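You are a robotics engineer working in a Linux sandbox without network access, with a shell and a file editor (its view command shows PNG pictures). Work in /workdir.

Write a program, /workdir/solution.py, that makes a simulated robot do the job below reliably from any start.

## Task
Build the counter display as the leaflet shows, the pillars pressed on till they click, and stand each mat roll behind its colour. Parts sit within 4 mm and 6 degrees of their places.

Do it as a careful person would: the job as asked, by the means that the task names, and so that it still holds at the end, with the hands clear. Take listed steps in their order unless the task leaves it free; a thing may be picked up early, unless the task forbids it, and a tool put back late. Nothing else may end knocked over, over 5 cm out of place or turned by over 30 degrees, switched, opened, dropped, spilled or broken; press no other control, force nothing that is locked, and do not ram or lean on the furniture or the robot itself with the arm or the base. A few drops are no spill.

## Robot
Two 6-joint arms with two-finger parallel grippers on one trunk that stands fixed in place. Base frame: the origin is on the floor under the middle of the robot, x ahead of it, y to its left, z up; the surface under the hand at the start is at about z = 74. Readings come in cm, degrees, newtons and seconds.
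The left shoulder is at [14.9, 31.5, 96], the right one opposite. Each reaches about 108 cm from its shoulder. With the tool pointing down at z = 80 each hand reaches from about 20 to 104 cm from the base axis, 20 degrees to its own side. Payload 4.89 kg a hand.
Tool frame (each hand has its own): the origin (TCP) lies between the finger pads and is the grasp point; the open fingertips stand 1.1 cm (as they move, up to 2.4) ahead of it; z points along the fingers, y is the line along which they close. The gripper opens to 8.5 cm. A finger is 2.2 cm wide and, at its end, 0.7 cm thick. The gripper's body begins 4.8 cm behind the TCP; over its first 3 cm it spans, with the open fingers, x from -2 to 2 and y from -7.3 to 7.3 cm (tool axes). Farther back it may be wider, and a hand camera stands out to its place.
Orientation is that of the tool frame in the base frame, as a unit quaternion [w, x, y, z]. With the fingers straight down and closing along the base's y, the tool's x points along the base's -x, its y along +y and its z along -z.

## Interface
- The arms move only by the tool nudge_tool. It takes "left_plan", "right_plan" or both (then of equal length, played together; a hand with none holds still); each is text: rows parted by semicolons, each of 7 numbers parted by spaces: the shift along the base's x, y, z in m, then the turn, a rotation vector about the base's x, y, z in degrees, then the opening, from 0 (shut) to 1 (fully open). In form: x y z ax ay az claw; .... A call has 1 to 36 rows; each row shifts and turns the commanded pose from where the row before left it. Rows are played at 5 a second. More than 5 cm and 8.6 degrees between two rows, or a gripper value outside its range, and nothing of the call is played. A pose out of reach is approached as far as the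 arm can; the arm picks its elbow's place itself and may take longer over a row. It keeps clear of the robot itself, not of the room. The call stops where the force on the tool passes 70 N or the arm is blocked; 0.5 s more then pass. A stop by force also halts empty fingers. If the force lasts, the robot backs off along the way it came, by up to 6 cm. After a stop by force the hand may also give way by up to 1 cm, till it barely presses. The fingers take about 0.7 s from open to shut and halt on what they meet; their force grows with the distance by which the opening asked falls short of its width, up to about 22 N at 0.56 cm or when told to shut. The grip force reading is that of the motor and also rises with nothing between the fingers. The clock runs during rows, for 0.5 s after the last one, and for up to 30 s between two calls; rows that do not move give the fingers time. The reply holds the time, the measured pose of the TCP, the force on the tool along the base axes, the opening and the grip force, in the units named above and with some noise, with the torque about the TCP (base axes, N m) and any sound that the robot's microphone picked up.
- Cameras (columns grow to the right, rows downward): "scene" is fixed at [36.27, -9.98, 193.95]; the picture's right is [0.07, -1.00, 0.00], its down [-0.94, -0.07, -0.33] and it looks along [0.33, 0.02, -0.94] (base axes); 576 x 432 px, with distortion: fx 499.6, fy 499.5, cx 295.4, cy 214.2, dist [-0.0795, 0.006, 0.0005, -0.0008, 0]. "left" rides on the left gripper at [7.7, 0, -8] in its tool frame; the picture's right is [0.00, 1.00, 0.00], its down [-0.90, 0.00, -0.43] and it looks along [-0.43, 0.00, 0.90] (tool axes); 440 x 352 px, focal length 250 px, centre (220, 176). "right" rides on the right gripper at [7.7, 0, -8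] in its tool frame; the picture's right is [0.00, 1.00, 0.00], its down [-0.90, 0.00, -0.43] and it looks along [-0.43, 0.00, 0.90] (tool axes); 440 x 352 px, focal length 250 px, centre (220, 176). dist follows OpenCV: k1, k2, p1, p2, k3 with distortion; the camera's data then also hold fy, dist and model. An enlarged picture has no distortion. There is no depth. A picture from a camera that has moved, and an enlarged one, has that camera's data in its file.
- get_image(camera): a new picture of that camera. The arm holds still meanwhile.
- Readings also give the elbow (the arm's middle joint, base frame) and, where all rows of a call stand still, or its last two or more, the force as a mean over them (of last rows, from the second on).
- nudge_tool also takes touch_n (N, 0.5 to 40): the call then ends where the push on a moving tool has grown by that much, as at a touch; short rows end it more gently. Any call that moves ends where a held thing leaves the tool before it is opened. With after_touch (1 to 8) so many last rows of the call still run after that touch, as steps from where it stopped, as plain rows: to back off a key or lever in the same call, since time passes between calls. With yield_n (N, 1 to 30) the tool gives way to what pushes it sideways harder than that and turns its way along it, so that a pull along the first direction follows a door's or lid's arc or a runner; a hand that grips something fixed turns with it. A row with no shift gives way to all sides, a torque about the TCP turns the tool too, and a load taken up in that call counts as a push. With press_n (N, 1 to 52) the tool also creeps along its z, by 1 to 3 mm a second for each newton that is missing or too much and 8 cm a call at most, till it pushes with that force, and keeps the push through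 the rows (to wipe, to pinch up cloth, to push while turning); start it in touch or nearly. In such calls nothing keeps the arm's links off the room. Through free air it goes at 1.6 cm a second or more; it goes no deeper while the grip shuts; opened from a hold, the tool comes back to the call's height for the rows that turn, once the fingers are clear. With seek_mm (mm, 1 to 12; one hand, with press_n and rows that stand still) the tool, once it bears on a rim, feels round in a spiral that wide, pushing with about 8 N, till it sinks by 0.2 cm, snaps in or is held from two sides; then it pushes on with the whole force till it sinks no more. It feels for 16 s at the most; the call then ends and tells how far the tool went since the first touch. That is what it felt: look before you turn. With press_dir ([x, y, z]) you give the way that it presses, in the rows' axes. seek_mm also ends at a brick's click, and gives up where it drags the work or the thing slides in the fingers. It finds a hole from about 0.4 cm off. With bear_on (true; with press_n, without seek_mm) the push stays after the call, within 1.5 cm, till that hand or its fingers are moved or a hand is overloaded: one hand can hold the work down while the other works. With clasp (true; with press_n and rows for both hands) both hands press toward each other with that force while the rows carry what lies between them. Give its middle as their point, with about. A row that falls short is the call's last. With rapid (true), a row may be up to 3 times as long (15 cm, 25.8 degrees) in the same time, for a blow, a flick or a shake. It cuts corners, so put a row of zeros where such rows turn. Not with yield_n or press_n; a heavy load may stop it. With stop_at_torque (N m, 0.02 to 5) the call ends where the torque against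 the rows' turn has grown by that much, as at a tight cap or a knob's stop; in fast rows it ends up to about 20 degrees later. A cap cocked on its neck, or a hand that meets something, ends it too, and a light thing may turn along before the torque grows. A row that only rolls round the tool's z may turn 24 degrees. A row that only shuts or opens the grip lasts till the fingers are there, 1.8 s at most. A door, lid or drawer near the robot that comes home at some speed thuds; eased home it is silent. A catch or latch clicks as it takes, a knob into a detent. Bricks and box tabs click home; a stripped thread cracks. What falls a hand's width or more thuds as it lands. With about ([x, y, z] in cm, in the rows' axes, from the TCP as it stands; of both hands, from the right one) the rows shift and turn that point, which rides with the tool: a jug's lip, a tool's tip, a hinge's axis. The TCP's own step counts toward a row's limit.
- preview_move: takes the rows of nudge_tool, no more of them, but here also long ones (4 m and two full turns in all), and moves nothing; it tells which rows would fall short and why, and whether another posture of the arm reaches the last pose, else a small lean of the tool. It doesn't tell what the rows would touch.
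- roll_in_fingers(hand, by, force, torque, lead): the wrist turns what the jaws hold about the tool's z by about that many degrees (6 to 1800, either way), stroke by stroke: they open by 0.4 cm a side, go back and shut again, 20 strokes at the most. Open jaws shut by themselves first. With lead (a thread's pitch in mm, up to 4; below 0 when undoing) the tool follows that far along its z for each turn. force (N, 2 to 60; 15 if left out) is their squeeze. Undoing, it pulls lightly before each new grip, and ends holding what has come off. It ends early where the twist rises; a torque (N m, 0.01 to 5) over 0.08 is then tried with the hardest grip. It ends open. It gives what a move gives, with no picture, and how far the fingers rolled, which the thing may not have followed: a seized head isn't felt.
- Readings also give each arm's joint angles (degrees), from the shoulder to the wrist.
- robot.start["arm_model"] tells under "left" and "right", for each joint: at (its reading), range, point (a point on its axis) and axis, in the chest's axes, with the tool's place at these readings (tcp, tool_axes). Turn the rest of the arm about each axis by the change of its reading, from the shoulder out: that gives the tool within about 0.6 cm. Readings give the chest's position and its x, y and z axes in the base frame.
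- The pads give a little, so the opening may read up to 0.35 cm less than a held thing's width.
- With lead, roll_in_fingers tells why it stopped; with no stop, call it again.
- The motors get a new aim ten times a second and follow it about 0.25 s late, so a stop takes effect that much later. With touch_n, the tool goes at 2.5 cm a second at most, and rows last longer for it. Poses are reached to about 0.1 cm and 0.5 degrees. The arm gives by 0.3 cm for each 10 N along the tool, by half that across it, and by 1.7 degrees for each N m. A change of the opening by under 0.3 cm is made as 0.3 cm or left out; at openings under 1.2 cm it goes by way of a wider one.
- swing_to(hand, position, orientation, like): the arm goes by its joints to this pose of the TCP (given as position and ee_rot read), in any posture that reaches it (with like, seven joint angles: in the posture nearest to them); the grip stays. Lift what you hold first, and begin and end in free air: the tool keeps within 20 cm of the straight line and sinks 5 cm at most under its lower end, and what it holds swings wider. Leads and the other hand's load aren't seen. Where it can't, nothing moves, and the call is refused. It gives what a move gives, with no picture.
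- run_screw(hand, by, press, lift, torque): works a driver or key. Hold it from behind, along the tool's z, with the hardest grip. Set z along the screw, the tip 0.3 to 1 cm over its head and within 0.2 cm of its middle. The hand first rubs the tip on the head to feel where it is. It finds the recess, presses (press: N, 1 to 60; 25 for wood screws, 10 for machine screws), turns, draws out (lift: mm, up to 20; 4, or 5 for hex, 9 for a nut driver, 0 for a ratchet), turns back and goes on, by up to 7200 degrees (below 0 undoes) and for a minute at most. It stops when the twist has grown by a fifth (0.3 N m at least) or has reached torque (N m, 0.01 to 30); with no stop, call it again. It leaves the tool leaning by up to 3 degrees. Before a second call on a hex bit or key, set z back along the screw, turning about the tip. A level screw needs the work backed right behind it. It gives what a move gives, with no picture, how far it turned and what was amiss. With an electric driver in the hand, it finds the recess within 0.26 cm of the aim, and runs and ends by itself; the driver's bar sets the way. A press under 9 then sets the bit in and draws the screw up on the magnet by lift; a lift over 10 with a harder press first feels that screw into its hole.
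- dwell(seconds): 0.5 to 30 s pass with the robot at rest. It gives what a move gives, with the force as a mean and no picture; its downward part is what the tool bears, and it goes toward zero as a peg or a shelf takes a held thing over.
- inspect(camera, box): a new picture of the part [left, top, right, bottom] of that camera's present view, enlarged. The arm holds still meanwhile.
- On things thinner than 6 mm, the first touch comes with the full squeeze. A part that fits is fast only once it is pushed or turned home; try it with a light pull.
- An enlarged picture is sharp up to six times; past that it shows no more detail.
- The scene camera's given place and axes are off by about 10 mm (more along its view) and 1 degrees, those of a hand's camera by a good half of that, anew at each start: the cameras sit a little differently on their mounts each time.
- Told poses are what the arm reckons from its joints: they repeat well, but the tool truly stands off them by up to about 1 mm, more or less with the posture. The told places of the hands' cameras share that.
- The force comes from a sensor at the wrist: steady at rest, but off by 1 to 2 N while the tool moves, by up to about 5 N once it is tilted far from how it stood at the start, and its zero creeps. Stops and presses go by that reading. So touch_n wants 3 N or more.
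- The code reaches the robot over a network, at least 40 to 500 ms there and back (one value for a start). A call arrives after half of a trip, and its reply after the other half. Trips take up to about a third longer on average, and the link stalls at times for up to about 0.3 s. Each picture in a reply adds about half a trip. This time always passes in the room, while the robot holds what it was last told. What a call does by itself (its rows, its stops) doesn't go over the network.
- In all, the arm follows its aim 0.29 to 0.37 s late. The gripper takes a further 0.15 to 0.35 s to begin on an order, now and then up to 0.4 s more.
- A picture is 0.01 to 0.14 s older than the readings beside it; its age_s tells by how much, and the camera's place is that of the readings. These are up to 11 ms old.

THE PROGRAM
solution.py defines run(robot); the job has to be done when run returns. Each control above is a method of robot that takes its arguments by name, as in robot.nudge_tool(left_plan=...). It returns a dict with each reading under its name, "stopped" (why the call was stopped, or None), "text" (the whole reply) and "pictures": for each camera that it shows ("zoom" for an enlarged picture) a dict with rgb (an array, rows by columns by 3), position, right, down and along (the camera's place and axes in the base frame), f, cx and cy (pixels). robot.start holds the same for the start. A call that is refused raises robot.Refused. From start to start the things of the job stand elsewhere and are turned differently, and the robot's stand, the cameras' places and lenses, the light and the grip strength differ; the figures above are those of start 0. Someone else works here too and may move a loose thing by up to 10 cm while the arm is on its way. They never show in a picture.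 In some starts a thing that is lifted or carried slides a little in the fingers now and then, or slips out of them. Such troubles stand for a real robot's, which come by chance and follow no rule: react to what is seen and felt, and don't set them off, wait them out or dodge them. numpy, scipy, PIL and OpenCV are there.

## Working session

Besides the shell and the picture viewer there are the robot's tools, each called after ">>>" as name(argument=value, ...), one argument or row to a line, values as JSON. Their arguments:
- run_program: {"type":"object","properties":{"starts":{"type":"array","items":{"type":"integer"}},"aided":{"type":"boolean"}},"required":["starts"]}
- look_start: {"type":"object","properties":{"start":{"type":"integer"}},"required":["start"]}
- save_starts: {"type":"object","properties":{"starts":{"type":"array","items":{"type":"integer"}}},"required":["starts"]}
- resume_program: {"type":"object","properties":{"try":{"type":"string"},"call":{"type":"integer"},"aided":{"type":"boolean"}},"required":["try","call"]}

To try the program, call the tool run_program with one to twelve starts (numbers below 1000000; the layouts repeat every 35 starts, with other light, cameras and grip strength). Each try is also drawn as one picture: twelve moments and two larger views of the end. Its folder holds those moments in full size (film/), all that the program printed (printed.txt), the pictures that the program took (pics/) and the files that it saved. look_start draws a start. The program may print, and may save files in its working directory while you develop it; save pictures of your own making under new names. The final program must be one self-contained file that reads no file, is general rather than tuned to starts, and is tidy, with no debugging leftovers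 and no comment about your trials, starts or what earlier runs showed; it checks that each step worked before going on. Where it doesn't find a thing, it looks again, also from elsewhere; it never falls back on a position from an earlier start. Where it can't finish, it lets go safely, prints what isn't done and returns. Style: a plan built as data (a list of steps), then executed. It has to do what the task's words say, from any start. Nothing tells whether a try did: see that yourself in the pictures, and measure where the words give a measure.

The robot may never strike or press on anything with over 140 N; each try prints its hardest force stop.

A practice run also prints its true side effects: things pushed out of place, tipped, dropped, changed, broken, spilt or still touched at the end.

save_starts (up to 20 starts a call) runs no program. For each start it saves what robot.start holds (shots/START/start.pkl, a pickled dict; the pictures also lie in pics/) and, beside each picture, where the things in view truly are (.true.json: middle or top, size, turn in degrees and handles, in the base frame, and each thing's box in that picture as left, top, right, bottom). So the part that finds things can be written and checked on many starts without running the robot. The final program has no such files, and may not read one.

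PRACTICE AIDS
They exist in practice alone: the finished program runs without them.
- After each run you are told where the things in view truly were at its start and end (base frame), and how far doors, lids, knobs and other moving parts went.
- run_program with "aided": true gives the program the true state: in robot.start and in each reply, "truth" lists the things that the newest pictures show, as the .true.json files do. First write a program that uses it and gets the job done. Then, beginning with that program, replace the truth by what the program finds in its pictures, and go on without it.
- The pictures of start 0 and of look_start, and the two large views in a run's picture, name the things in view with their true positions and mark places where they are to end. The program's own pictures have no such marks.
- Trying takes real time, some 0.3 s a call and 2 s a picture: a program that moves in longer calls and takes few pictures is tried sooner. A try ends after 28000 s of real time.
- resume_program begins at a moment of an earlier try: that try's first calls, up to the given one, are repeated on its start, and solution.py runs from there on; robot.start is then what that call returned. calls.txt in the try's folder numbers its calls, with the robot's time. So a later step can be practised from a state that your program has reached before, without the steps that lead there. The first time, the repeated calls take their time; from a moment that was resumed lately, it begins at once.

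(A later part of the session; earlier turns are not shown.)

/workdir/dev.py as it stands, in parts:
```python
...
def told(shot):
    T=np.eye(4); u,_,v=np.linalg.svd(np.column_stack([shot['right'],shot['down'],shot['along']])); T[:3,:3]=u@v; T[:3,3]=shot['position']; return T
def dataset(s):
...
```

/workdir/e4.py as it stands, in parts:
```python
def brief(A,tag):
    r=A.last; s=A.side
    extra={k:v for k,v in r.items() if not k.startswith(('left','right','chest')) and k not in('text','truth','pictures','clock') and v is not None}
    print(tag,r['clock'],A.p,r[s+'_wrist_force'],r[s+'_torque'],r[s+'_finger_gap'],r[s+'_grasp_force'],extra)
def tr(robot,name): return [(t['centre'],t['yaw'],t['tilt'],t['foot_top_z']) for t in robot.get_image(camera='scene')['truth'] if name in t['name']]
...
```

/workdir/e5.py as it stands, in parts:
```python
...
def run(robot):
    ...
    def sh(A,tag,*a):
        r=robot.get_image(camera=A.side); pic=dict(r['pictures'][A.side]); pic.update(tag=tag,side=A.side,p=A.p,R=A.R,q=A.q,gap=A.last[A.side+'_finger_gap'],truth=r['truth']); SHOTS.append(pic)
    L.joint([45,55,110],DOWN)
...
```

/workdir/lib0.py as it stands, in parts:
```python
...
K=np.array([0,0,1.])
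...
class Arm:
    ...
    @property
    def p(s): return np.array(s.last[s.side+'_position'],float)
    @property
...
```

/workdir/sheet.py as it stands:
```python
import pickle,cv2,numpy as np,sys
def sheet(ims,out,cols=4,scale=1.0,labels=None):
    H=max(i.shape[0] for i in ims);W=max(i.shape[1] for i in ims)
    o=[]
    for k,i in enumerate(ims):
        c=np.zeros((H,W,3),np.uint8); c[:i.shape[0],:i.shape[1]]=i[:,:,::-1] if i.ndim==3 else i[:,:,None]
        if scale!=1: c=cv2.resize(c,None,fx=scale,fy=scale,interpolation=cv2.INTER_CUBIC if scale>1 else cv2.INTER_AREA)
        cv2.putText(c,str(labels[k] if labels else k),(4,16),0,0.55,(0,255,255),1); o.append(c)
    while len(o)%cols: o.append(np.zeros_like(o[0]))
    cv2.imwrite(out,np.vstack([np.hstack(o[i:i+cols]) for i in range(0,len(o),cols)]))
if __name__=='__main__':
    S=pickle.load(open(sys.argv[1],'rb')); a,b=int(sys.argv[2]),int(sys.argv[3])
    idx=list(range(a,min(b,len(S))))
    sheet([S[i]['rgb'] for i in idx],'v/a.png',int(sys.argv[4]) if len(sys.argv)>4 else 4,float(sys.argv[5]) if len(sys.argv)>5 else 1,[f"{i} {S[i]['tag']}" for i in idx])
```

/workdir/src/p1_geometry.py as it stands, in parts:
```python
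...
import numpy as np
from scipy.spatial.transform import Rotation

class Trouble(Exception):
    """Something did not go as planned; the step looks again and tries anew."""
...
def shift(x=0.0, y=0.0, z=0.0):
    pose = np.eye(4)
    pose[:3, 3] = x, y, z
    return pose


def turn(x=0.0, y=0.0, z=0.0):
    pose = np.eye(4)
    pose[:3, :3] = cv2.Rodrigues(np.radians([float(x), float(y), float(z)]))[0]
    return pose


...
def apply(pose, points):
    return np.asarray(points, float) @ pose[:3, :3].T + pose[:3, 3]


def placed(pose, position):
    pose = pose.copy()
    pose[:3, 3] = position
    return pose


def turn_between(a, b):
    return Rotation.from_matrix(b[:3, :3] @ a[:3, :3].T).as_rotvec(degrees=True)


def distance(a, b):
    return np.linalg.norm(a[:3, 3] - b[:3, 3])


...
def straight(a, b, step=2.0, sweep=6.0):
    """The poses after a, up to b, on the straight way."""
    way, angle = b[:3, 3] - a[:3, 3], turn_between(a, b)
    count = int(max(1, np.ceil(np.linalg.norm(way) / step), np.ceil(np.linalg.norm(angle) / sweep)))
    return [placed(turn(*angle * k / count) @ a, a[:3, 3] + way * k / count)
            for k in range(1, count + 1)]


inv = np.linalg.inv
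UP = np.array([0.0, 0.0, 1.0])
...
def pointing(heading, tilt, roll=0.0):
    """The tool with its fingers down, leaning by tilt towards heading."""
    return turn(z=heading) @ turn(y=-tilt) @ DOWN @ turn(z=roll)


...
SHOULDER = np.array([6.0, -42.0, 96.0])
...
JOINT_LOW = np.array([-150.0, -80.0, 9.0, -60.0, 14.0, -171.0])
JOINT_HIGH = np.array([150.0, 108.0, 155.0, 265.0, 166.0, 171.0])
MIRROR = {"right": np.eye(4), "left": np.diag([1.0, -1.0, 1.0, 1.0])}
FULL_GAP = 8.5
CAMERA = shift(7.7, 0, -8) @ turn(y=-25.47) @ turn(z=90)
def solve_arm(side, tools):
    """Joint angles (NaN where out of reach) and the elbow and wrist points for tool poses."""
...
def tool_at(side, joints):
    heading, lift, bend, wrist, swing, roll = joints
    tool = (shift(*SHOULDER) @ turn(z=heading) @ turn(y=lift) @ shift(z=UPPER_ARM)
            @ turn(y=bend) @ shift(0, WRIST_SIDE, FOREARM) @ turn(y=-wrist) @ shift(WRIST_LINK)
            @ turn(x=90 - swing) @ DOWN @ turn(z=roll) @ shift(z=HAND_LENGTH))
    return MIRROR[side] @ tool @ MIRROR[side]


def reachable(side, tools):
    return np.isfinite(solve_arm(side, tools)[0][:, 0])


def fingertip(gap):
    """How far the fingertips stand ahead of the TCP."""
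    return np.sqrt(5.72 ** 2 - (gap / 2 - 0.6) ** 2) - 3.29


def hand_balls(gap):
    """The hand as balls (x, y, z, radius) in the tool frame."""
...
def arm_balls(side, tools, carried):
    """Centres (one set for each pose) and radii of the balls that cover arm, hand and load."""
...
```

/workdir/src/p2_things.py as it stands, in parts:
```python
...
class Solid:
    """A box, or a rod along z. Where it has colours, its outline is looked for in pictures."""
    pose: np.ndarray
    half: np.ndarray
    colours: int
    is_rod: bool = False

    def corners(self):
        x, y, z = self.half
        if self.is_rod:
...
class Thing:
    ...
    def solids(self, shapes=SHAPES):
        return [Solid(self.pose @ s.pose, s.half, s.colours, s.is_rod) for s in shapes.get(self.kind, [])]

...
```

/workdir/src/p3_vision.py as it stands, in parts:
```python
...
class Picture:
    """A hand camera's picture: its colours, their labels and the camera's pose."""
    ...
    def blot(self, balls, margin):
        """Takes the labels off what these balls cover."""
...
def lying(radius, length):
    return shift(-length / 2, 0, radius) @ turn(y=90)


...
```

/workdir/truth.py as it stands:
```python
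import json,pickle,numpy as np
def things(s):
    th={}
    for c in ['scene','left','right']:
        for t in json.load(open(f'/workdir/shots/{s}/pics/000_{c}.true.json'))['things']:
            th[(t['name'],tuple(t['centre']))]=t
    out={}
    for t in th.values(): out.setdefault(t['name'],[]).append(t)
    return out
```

```bash
cd /workdir && cat > src/p4_motion.py <<'E'


# ---------------------------------------------------------------- the arms

def camera_pose(shot):
    pose = shift(*shot["position"])
    axes = np.column_stack([shot["right"], shot["down"], shot["along"]])
    pose[:3, :3] = Rotation.from_matrix(axes).as_matrix()
    return pose


class Arm:
    """One arm: its readings, its camera and what it holds."""

    def __init__(self, robot, side):
        self.robot, self.side = robot, side
        self.load, self.in_hand = None, None
        self.mount, self.hand_margin = np.eye(4), 0.7
        self.gains = np.ones(3, np.float32)
        self.read(robot.start)
        self.opening = self.gap
        told_tool = camera_pose(robot.start["pictures"][side]) @ inv(CAMERA)
        self.camera_shift = shift(*self.tool[:3, 3] - told_tool[:3, 3])

    def read(self, reply):
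        w, x, y, z = reply[self.side + "_ee_rot"]
        tool = shift(*reply[self.side + "_position"])
        tool[:3, :3] = Rotation.from_quat([x, y, z, w]).as_matrix()
        self.set_tool(tool)
        self.gap = reply[self.side + "_finger_gap"]
        self.force = np.array(reply[self.side + "_wrist_force"], float)
        self.heard = str(reply.get("heard") or "")

    def set_tool(self, tool):
        self.tool = tool
        if self.load:
            self.load.pose = tool @ self.in_hand

    def hold(self, thing):
        self.load = thing
        self.in_hand = inv(self.tool) @ thing.pose if thing else None

    def carried(self):
        """The balls of hand and load in the tool frame."""
        load = Thing(self.load.kind, self.in_hand).solids()[:2] if self.load else []
        return np.vstack([hand_balls(self.gap)] + [solid.balls() for solid in load])

    def balls(self, tool=None):
        centres, radii = arm_balls(self.side, self.tool if tool is None else tool, self.carried())
        return np.nan_to_num(np.column_stack([centres[0], radii]))

    def play(self, poses, opening=None, **options):
        """Goes through these poses; tells whether the motion was stopped on the way."""
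        self.opening = self.opening if opening is None else opening
        claw = min(self.opening / FULL_GAP, 1)
        rows = [" ".join(f"{value:.5f}" for value in (*(b - a)[:3, 3] / 100, *turn_between(a, b), claw))
                for a, b in zip([self.tool] + poses, poses)]
        for first in range(0, len(rows), 36):
            plan = {self.side + "_plan": "; ".join(rows[first:first + 36])}
            reply = self.robot.nudge_tool(**plan, **options)
            self.read(reply)
            if reply["stopped"]:
                return True
        return False

    def go(self, goal, step=2.0):
        if self.play(straight(self.tool, goal, step) + [goal]):
            raise Trouble("the arm was stopped")

    def feel(self, goal, force, step=0.5):
        """Goes straight on till the goal or a touch; tells whether it touched."""
        return self.play(straight(self.tool, goal, step), touch_n=force)

    def set_opening(self, opening):
        self.play([self.tool], opening)

    def picture(self, around=None):
        """A picture of the hand's camera, enlarged around these points if any are given."""
        if around is None:
            shot = self.robot.get_image(camera=self.side)["pictures"][self.side]
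        else:
            shot = self.robot.inspect(camera=self.side, box=self.box_around(around))["pictures"]["zoom"]
        camera = self.camera_shift @ camera_pose(shot)
        self.set_tool(camera @ inv(CAMERA))
        picture = Picture(shot, camera @ self.mount, self.gains)
        hand = hand_balls(self.gap)
        picture.blot(np.column_stack([apply(self.tool, hand[:, :3]), hand[:, 3]]), self.hand_margin)
        self.gains = picture.gains
        return picture

    def box_around(self, points):
        whole = self.robot.start["pictures"][self.side]
        size = np.array(whole["rgb"].shape[1::-1])
        local = apply(inv(self.tool @ CAMERA @ self.mount), points)
        pixels = whole["f"] * local[:, :2] / np.maximum(local[:, 2:], 1) + (whole["cx"], whole["cy"])
        low, high = (pixels.min(0) - 12).clip(0, size), (pixels.max(0) + 12).clip(0, size)
        extent = size * np.clip(((high - low) / size).max(), 0.2, 1)
        corner = ((low + high - extent) / 2).clip(0, size - extent)
        return [int(value) for value in (*corner, *(corner + extent))]


# ---------------------------------------------------------------- keeping clear

FAR = 4.0


def clearance(side, tools, carried, things, other_arm=None):
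    """For each tool pose the least gap to table, things and other arm; -inf if out of reach."""
    tools = np.reshape(tools, (-1, 4, 4))
    gaps, within = np.full(len(tools), -np.inf), reachable(side, tools)
    if not within.any():
        return gaps
    centres, radii = arm_balls(side, tools[within], carried)
    radii = np.broadcast_to(radii, centres.shape[:2])
    least = np.minimum(centres[..., 2] - TABLE_TOP - radii, FAR)
    for thing in things:
        corners = thing.corners()
        low, high = corners.min(0), corners.max(0)
        near = (np.abs(centres - (low + high) / 2) < (high - low) / 2 + radii[..., None] + FAR).all(-1)
        if near.any():
            least[near] = np.minimum(least[near], thing.gap(centres[near]) - radii[near])
    if other_arm is not None:
        apart = cdist(centres.reshape(-1, 3), other_arm[:, :3]) - other_arm[:, 3]
        least = np.minimum(least, apart.min(1).reshape(least.shape) - radii - 2)
    gaps[within] = least.min(1)
    return gaps


def strain(side, tools):
    """A cost that grows as the joints near their limits."""
    joints = solve_arm(side, tools)[0]
    margin = np.minimum(joints - JOINT_LOW, JOINT_HIGH - joints)
    return np.nan_to_num((np.maximum(1 - margin / 20, 0) ** 2).sum(1), nan=np.inf)


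def joint_way(side, start, goal):
    """The poses after start on the way by the joints, each within one row of the last."""
    first, last = solve_arm(side, [start, goal])[0]
    count = int(np.abs(last - first).max() / 8) + 1
    while True:
        way = [tool_at(side, first + (last - first) * k / count) for k in range(1, count)] + [goal]
        longest = max(max(distance(a, b) / 4.4, np.linalg.norm(turn_between(a, b)) / 8)
                      for a, b in zip([start] + way, way))
        if longest <= 1:
            return way
        count = int(count * longest) + 1


def route(side, start, goal, gaps):
    """A way of one row per pose from start to goal, judged by the function gaps."""
    shoulder = apply(MIRROR[side], SHOULDER)

    def exits(end):
        inward = (shoulder - end[:3, 3]) * [1, 1, 0]
        inward /= np.linalg.norm(inward)
        needed, found = min(gaps([end])[0] - 0.1, 1.0), []
        for up in (0, 3, 6, 10, 14, 19, 25, 32):
            for back in (0, 7, 16, 28):
                for early in (0, 0.5) if up and back else (0,):
                    corner, via = shift(z=up * early) @ end, shift(*up * UP + back * inward) @ end
                    way = straight(end, corner, 3) * bool(early) + straight(corner, via, 3)
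                    if gaps([via])[0] > 2 and gaps(way).min() > needed:
                        found.append((up + 1.2 * back, way if up or back else []))
                        break
        return found

    if not reachable(side, [start, goal]).all():
        raise Trouble("the pose is out of reach")
    outs, ins = exits(start), exits(goal)
    pairs = sorted(((a + b, out, into) for a, out in outs for b, into in ins), key=lambda pair: pair[0])
    for _, out, into in pairs[:60] + pairs[60::7]:
        leave, arrive = ([start] + out)[-1], ([goal] + into)[-1]
        way = joint_way(side, leave, arrive)
        if gaps(way).min() > 2:
            return out + out[-1:] + way + ([goal] + into)[::-1]
    raise Trouble("no free way")


def viewpoints(side, point, away):
    """Tool poses whose camera sees this point, clear of the fingers, from so far away."""
    heading = np.degrees(np.arctan2(*(point - apply(MIRROR[side], SHOULDER))[1::-1]))
    turns = [pointing(heading + aside, tilt, roll) for tilt in (0, 15, 30, 45)
             for aside in ((-45, 0, 45) if tilt else (0,)) for roll in range(-180, 180, 20)]
    sight = apply(CAMERA, np.array([0, -0.14, 0.99]) * away)
    return np.array([placed(tool, point - tool[:3, :3] @ sight) for tool in turns])


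# ---------------------------------------------------------------- choosing grips

APPROACH = 5.0


@dataclass
class Handling:
    """How a kind of part is gripped. A grip is a cost and the tool's pose on the part."""
    width: float
    opening: float
    twins: list
    grips: list


def grip(point, tilt, ahead, heading=0):
    """The tool, leaning by tilt, with this point of the part so far ahead of its TCP."""
    return shift(*point) @ pointing(heading, tilt) @ shift(z=-ahead)


def tip_grip(height, tilt, radius):
    """A grip with the fingertips' corners only, as a rod that lies on the table needs it."""
    sine, cosine = np.sin(np.radians(abs(tilt))), np.cos(np.radians(tilt))
    return grip((0, 0, height), tilt, fingertip(2 * radius) - (radius - 0.17 - 1.1 * cosine) / sine)


def either_way(*tilts):
    return sorted({sign * tilt for tilt in tilts for sign in (1, -1)})


ABOUT_AXIS = [turn(z=angle) for angle in range(0, 360, 15)]
ROLL_HANDLING = Handling(
    3.2, 4.7, ABOUT_AXIS + [twin @ shift(z=15) @ turn(x=180) for twin in ABOUT_AXIS],
    [(abs(tilt) / 30 + cost, grip((0, 0, height), tilt, ahead)) for tilt in either_way(0, 15, 30, 45)
     for cost, height, ahead in ((0, 13.0, 0.8), (0.4, 13.8, 1.3))]
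    + [(3 + tilt / 100, tip_grip(11.5, tilt, 1.6)) for tilt in either_way(45, 60)])
HANDLING = {
    "pillar": Handling(
        2.0, 3.8, ABOUT_AXIS,
        [(abs(tilt) / 30, grip((0, 0, 4.4), tilt, 0.7)) for tilt in either_way(0, 15, 30, 45)]
        + [(2 + abs(tilt) / 40, tip_grip(4.2, tilt, 1.0)) for tilt in either_way(45, 55, 65)]),
    "deck": Handling(
        1.5, 3.6, [np.eye(4)],
        [(abs(tilt) / 25 + abs(x) / 3, shift(x, SLOT) @ pointing(heading, tilt) @ np.eye(4))
         for x in () for tilt in () for heading in ()]
        + [(abs(tilt) / 25 + abs(x) / 3,
            grip((x, SLOT, 0.8 + 1.1 * np.sin(np.radians(abs(tilt)))), tilt, fingertip(1.5), heading))
           for x in either_way(0, 3) for tilt in either_way(0, 15, 30, 45) for heading in (0, 180)]),
    "card": Handling(
        0.4, 4.0, [np.eye(4), turn(z=180)],
        [(abs(tilt) / 40 + abs(x) / 6, grip((x, 0, 13.3), tilt, 0.9, heading))
         for x in either_way(0, 3.5, 6.5) for tilt in either_way(0, 20, 40, 55, 70) for heading in (0, 180)]),
    **dict.fromkeys(COLUMNS, ROLL_HANDLING),
}
SKEWS = either_way(0, 6, 12, 17, 22)


def rise_to_free(thing, things):
    """How far a thing must go straight up to be clear of the others."""
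    balls = np.vstack([solid.balls() for solid in thing.solids()[:2]])
    for rise in np.arange(2, 20, 0.5):
        points = balls[:, :3] + rise * UP
        if min((other.gap(points) - balls[:, 3]).min() for other in things) > 0.9:
            break
    return rise


class Stance:
    """A part at a place, and what it costs to grip it or let it go there."""

    def __init__(self, part, things, headroom=0.0, skews=(0,)):
        self.part, self.things, self.skews = part, things, skews
        self.handling = HANDLING[part.kind]
        self.rise = rise_to_free(part, things)
        self.lift = self.rise + headroom
        self.known = {}

    def best(self, side, number):
        """The cost and the tool's pose for one of the part's grips, in its best variant."""
        if (side, number) not in self.known:
            hold = self.handling.grips[number][1]
            pivot = self.part.pose @ shift(*hold[:3, 3])
            skewed = [pivot @ turn(z=skew) @ inv(pivot) for skew in self.skews]
            tools = np.array([s @ self.part.pose @ twin @ hold for s in skewed for twin in self.handling.twins])
            costs = np.repeat(np.abs(self.skews) / 5, len(self.handling.twins)) + self.costs(side, tools)
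            self.known[side, number] = costs.min(), tools[costs.argmin()]
        return self.known[side, number]

    def costs(self, side, tools):
        raised = shift(z=self.lift) @ tools
        costs = 2 * strain(side, tools) + strain(side, raised) + np.where(tools[:, 2, 2] < -0.2, 0, np.inf)
        able = np.isfinite(costs)
        if able.any():
            hand = hand_balls(self.handling.opening)
            near = [tools[able] @ shift(z=-back) for back in (0, 1.5, 3, APPROACH)]
            above = [shift(z=self.lift * share) @ tools[able] for share in (0.3, 0.6, 1)]
            gaps = np.r_[clearance(side, near, hand, self.things + [self.part]),
                         clearance(side, above, hand, self.things)].reshape(7, -1).min(0)
            roll = solve_arm(side, tools[able])[0][:, 5]
            costs[able] += np.where(gaps > 0.15, 3 * np.maximum(0.9 - gaps, 0), np.inf) + np.abs(roll) / 400
        return costs


def choose_grip(source, target):
    """The cheapest way to carry a part with one grip: cost, side, grip number."""
    best = (np.inf, None, None)
    grips = source.handling.grips
    for number in np.argsort([cost for cost, _ in grips]):
        for side in MIRROR:
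            cost = grips[number][0]
            for stance in (source, target):
                cost += stance.best(side, number)[0] if cost < best[0] else 0
            if cost < best[0]:
                best = (cost, side, number)
    return best
E
python3 - <<'E'
s=open('/workdir/src/p4_motion.py').read()
s=s.replace('''        [(abs(tilt) / 25 + abs(x) / 3, shift(x, SLOT) @ pointing(heading, tilt) @ np.eye(4))
         for x in () for tilt in () for heading in ()]
        + [(abs(tilt) / 25 + abs(x) / 3,
            grip((x, SLOT, 0.8 + 1.1 * np.sin(np.radians(abs(tilt)))), tilt, fingertip(1.5), heading))
           for x in either_way(0, 3)''','''        [(abs(tilt) / 25 + abs(x) / 3,
          grip((x, SLOT, 0.8 + 1.1 * np.sin(np.radians(abs(tilt)))), tilt, fingertip(1.5), heading))
         for x in either_way(0, 3)''')
open('/workdir/src/p4_motion.py','w').write(s)
s=open('/workdir/src/p1_geometry.py').read()
s=s.replace("from scipy.spatial.transform","from scipy.spatial.distance import cdist\nfrom scipy.spatial.transform")
open('/workdir/src/p1_geometry.py','w').write(s)
E
cat > lay.py <<'E'
from dev import *
from truth import things as tr
import os,json
def layout(s):
    T=tr(s); out=[]
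    f=f'runs/008_start{s}/shots.pkl'
    if os.path.exists(f):
        T={}
        for t in {(t['name'],tuple(t['centre'])):t for p in pickle.load(open(f,'rb')) for t in p['truth']}.values(): T.setdefault(t['name'],[]).append(t)
    at=lambda t,z=0:shift(*t['centre'][:2],74+z)@turn(z=t['yaw'])
    for n,k,z in(('display base','base',0),('hole deck','deck',0),('header card','card',1.6),('header card','card holder',0),('roll holder','roll holder',0),('leaflet','leaflet',0)):
        if n in T: out.append(Thing(k,at(T[n][0],z)))
    for t in T.get('pillar',[]): out.append(Thing('pillar',at(t)@(lying(1,7.1) if t['tilt'] else np.eye(4))))
    if 'roll holder' in T:
        H=at(T['roll holder'][0],.6); kinds=['red roll','purple roll','pink roll','pink roll','red roll','purple roll']
        for k,(x,y) in zip(kinds,[(x,y) for y in(-2.9,2.9) for x in(5.8,0,-5.8)]): out.append(Thing(k,H@shift(x,y)))
    if 'leaflet' not in T and 'display base' in T: out.append(Thing('leaflet',shift(max(112,T['display base'][0]['centre'][0]+30),-12,74)@turn(z=-90)))
    return out
def simulate(K,routes=False):
    base=K[0]; o=[]
    far=lambda side:lambda p:-min(np.linalg.norm((apply(base.pose,[*p,0])-apply(MIRROR[k],SHOULDER))[:2]) for k in side)
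    plan=[('pillar',shift(*p,2)) for p in sorted(STUDS,key=far(['right']))]+[('deck',shift(z=8))]
    plan+=[({v:k for k,v in COLUMNS.items()}[p[0]],shift(*p,1.2)) for p in sorted(RECESSES,key=far(['left']))]+[('card',shift(0,5.7,8.6))]
    built=[]
    for kind,seat in plan:
        best=(np.inf,None,None,None,None,None)
        for t in [t for t in K if t.kind==kind and t not in built]:
            rest=[x for x in K if x is not t]
            a=Stance(t,rest,skews=SKEWS if kind=='card' else (0,)); b=Stance(Thing(kind,base.pose@seat),rest,2.0)
            c=choose_grip(a,b)+(t,a,b)
            if c[0]<best[0] or best[3] is None: best=c
        if best[3] is None: o.append(kind[:2]+'?'); continue
        cost,side,n,t,a,b=best
        if side is None:
            N=range(len(a.handling.grips))
            o.append(kind[:2]+' NONE('+''.join(k[0] for k in MIRROR if any(np.isfinite(a.best(k,i)[0]) for i in N))+'>'+''.join(k[0] for k in MIRROR if any(np.isfinite(b.best(k,i)[0]) for i in N))+')')
        else:
            G=a.handling.grips[n][1]; tilt=np.degrees(np.arctan2(G[0,2],-G[2,2]))
            sk=np.degrees(np.arcsin((inv(t.pose)@a.best(side,n)[1])[0,1])) if kind=='card' else 0
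            r=''
            if routes:
                rest=[x for x in K if x is not t]; ih=inv(a.best(side,n)[1])@t.pose if kind!='card' else inv(G)
                car=np.vstack([hand_balls(a.handling.width)]+[x.balls() for x in Thing(kind,ih).solids()[:2]])
                try: r=f' n{len(route(side,shift(z=a.rise)@a.best(side,n)[1],shift(z=b.lift)@b.best(side,n)[1],lambda T:clearance(side,T,car,rest)))}'
                except Trouble as e: r=' NOWAY'
            o.append(f'{kind[:2]}{side[0].upper()}{tilt:.0f}'+(f's{sk:.0f}x{G[0,3]:.0f}' if abs(sk)>1 else '')+f' {cost:.1f}'+r)
        t.pose=base.pose@seat; built.append(t)
    return o
if __name__=='__main__':
    for s in range(25):
        t0=time.time(); K=layout(s)
        if K[0].kind=='base': print(s,'|'.join(simulate(K)),f'{time.time()-t0:.0f}s',flush=True)
E
python3 lay.py
```

```text
0 piR15 0.5|piR0 0.0|piR45 5.0|piL-45 5.1|deR-0 3.7|re?|re?|pi?|pi?|pu?|pu?|caL-40s-6x1 2.6 1s
1 piR15 0.5|piR0 0.1|piR0 0.0|piR-45 5.2|deR-15 5.8|puL30 2.2|piL15 1.8|puL15 1.6|reL15 1.4|piL15 1.5|reL0 1.0|caL55s-17x-1 6.8 4s
2 piL15 0.5|piR0 0.1|piR0 0.0|piL-45 5.2|deR-0 3.7|reL15 1.5|reL15 1.7|piL15 1.4|piL0 1.1|puL0 0.9|puL0 1.0|caL-40s-22x7 6.7 3s
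3 piR15 0.7|piL0 0.0|piR0 0.0|piR0 0.0|deR0 3.6|puR15 1.4|piR15 1.5|reR0 1.1|puL15 1.5|piL15 1.4|reL15 1.4|caL40s-12x-1 4.3 3s
4 piR15 0.5|piR0 0.0|piR0 0.0|piR45 5.1|deR-0 3.5|re?|re?|pi?|pi?|pu?|pu?|caL-20 1.0 1s
5 piL15 1.0|piL0 0.0|piR-45 5.2|piR-45 5.2|deR-0 3.9|reL15 1.5|reL15 1.7|piL0 1.2|piL0 1.0|puL0 0.9|puL0 0.9|caL-55 1.8 3s
6 piR0 0.1|piR0 0.0|piL0 0.0|piR0 0.0|deR-0 3.7|reR0 0.9|piR0 0.9|reL15 1.5|puR0 0.9|piL0 1.0|puL0 0.9|caL40s-6x-1 2.6 3s
7 piR30 1.0|piR15 0.5|piR0 0.0|piR45 5.2|deR15 4.4|puR15 1.5|puL-30 2.3|piL15 1.4|piR15 1.5|reL0 1.1|reL0 1.0|caL-20 0.7 4s
8 piR0 0.0|piR0 0.0|piR0 0.1|piR0 0.0|deR-0 4.1|pu?|pu?|pi?|pi?|re?|re?|caL20 0.7 0s
9 piL30 1.0|piL30 1.1|piL15 0.5|piR-45 5.3|de NONE(rl>rl)|puL30 2.4|puL15 2.3|piL15 1.4|piL15 1.6|reL0 0.9|reL0 1.0|caL-40s-22x7 6.7 3s
10 piR30 1.0|piR15 0.5|piR-45 5.1|piL-45 5.2|deR0 3.7|puR15 2.2|puL30 2.2|piL30 1.9|piL15 1.5|reL15 1.4|reL15 1.4|caL20 0.7 4s
11 piL30 1.0|piR30 1.0|piR-45 5.2|piR-45 5.2|deR15 4.4|puL30 2.3|puL30 2.5|piL15 1.5|piL15 1.5|reR15 1.4|reL0 1.0|caL20s-22x-7 6.2 4s
12 piL30 1.0|piR30 1.0|piR0 0.0|piR45 5.1|deR15 4.8|puL30 2.2|puL30 2.5|piL15 1.4|piL15 1.6|reL0 1.0|reL0 1.0|caL40 1.2 3s
13 piL15 0.5|piR30 1.0|piL0 0.0|piR45 5.2|deR-0 4.3|re?|re?|pi?|pi?|pu?|pu?|caL20 1.2 1s
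14 piR30 1.0|piR15 0.5|piR45 5.1|piL45 5.2|deR15 4.3|puR15 1.5|puL45 3.0|piR15 1.5|piR30 2.5|reR15 1.4|reL15 1.5|caL40 1.5 4s
15 piR15 0.5|piR0 0.0|piR0 0.0|piR65 5.5|deR0 3.6|pu?|pu?|pi?|pi?|re?|re?|caL-40s-17x1 5.3 1s
16 piL15 0.5|piR0 0.0|piL0 0.0|piL0 0.0|deR15 4.5|puL15 1.5|puL0 1.6|piL0 0.9|piL0 1.1|reL0 0.9|reL0 1.0|caL20 0.7 2s
17 piR15 1.0|piR-45 5.2|piR-45 5.2|piL-45 5.3|deR-15 4.5|puL15 1.5|piL15 1.5|puL0 1.1|reL0 1.0|piL0 1.0|reL0 1.0|caL-40s-22x7 6.9 3s
18 piL15 0.5|piR15 0.5|piR0 0.2|piR0 0.0|de NONE(r>rl)|reR15 1.4|piL30 2.0|puL30 2.0|reL30 1.9|piL15 1.4|puL15 1.4|caL55s-17x-1 6.1 3s
19 piR0 0.0|piR0 0.0|piR0 0.0|piL0 0.0|deR-0 3.5|reR0 0.9|reR0 1.5|piR0 0.9|piL15 1.5|puR0 0.9|puL0 0.9|caL40 1.3 3s
20 piL0 0.0|piR45 5.1|piL45 5.1|piL-45 5.2|deR-30 5.1|pu?|pi?|re?|pu?|pi?|re?|caL20 1.4 1s
21 piL15 0.5|piR0 0.2|piL-45 5.1|piR45 5.2|deR-0 3.7|reR0 1.1|reL15 1.5|piR0 0.9|puL0 0.9|piL0 1.0|puL0 0.9|caL20 0.8 4s
22 piL0 0.0|piL0 0.0|piR0 0.0|piL-45 5.2|deR0 3.8|reR0 1.3|piR15 1.5|puL0 1.4|reL0 1.0|piL0 1.0|puL0 1.0|caL20 0.9 3s
23 piL30 1.2|piR30 1.0|piR0 0.0|piR-45 5.2|deR30 5.0|pu?|pu?|pi?|pi?|re?|re?|caL20s-6x-0 2.1 1s
24 piL0 0.0|piR0 0.0|piR45 5.1|piR65 5.5|deR-0 4.1|puL15 1.5|piL0 1.3|reL0 1.0|puL0 1.0|piL0 1.0|reL0 1.0|caL40s-6x-1 3.3 3s
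```

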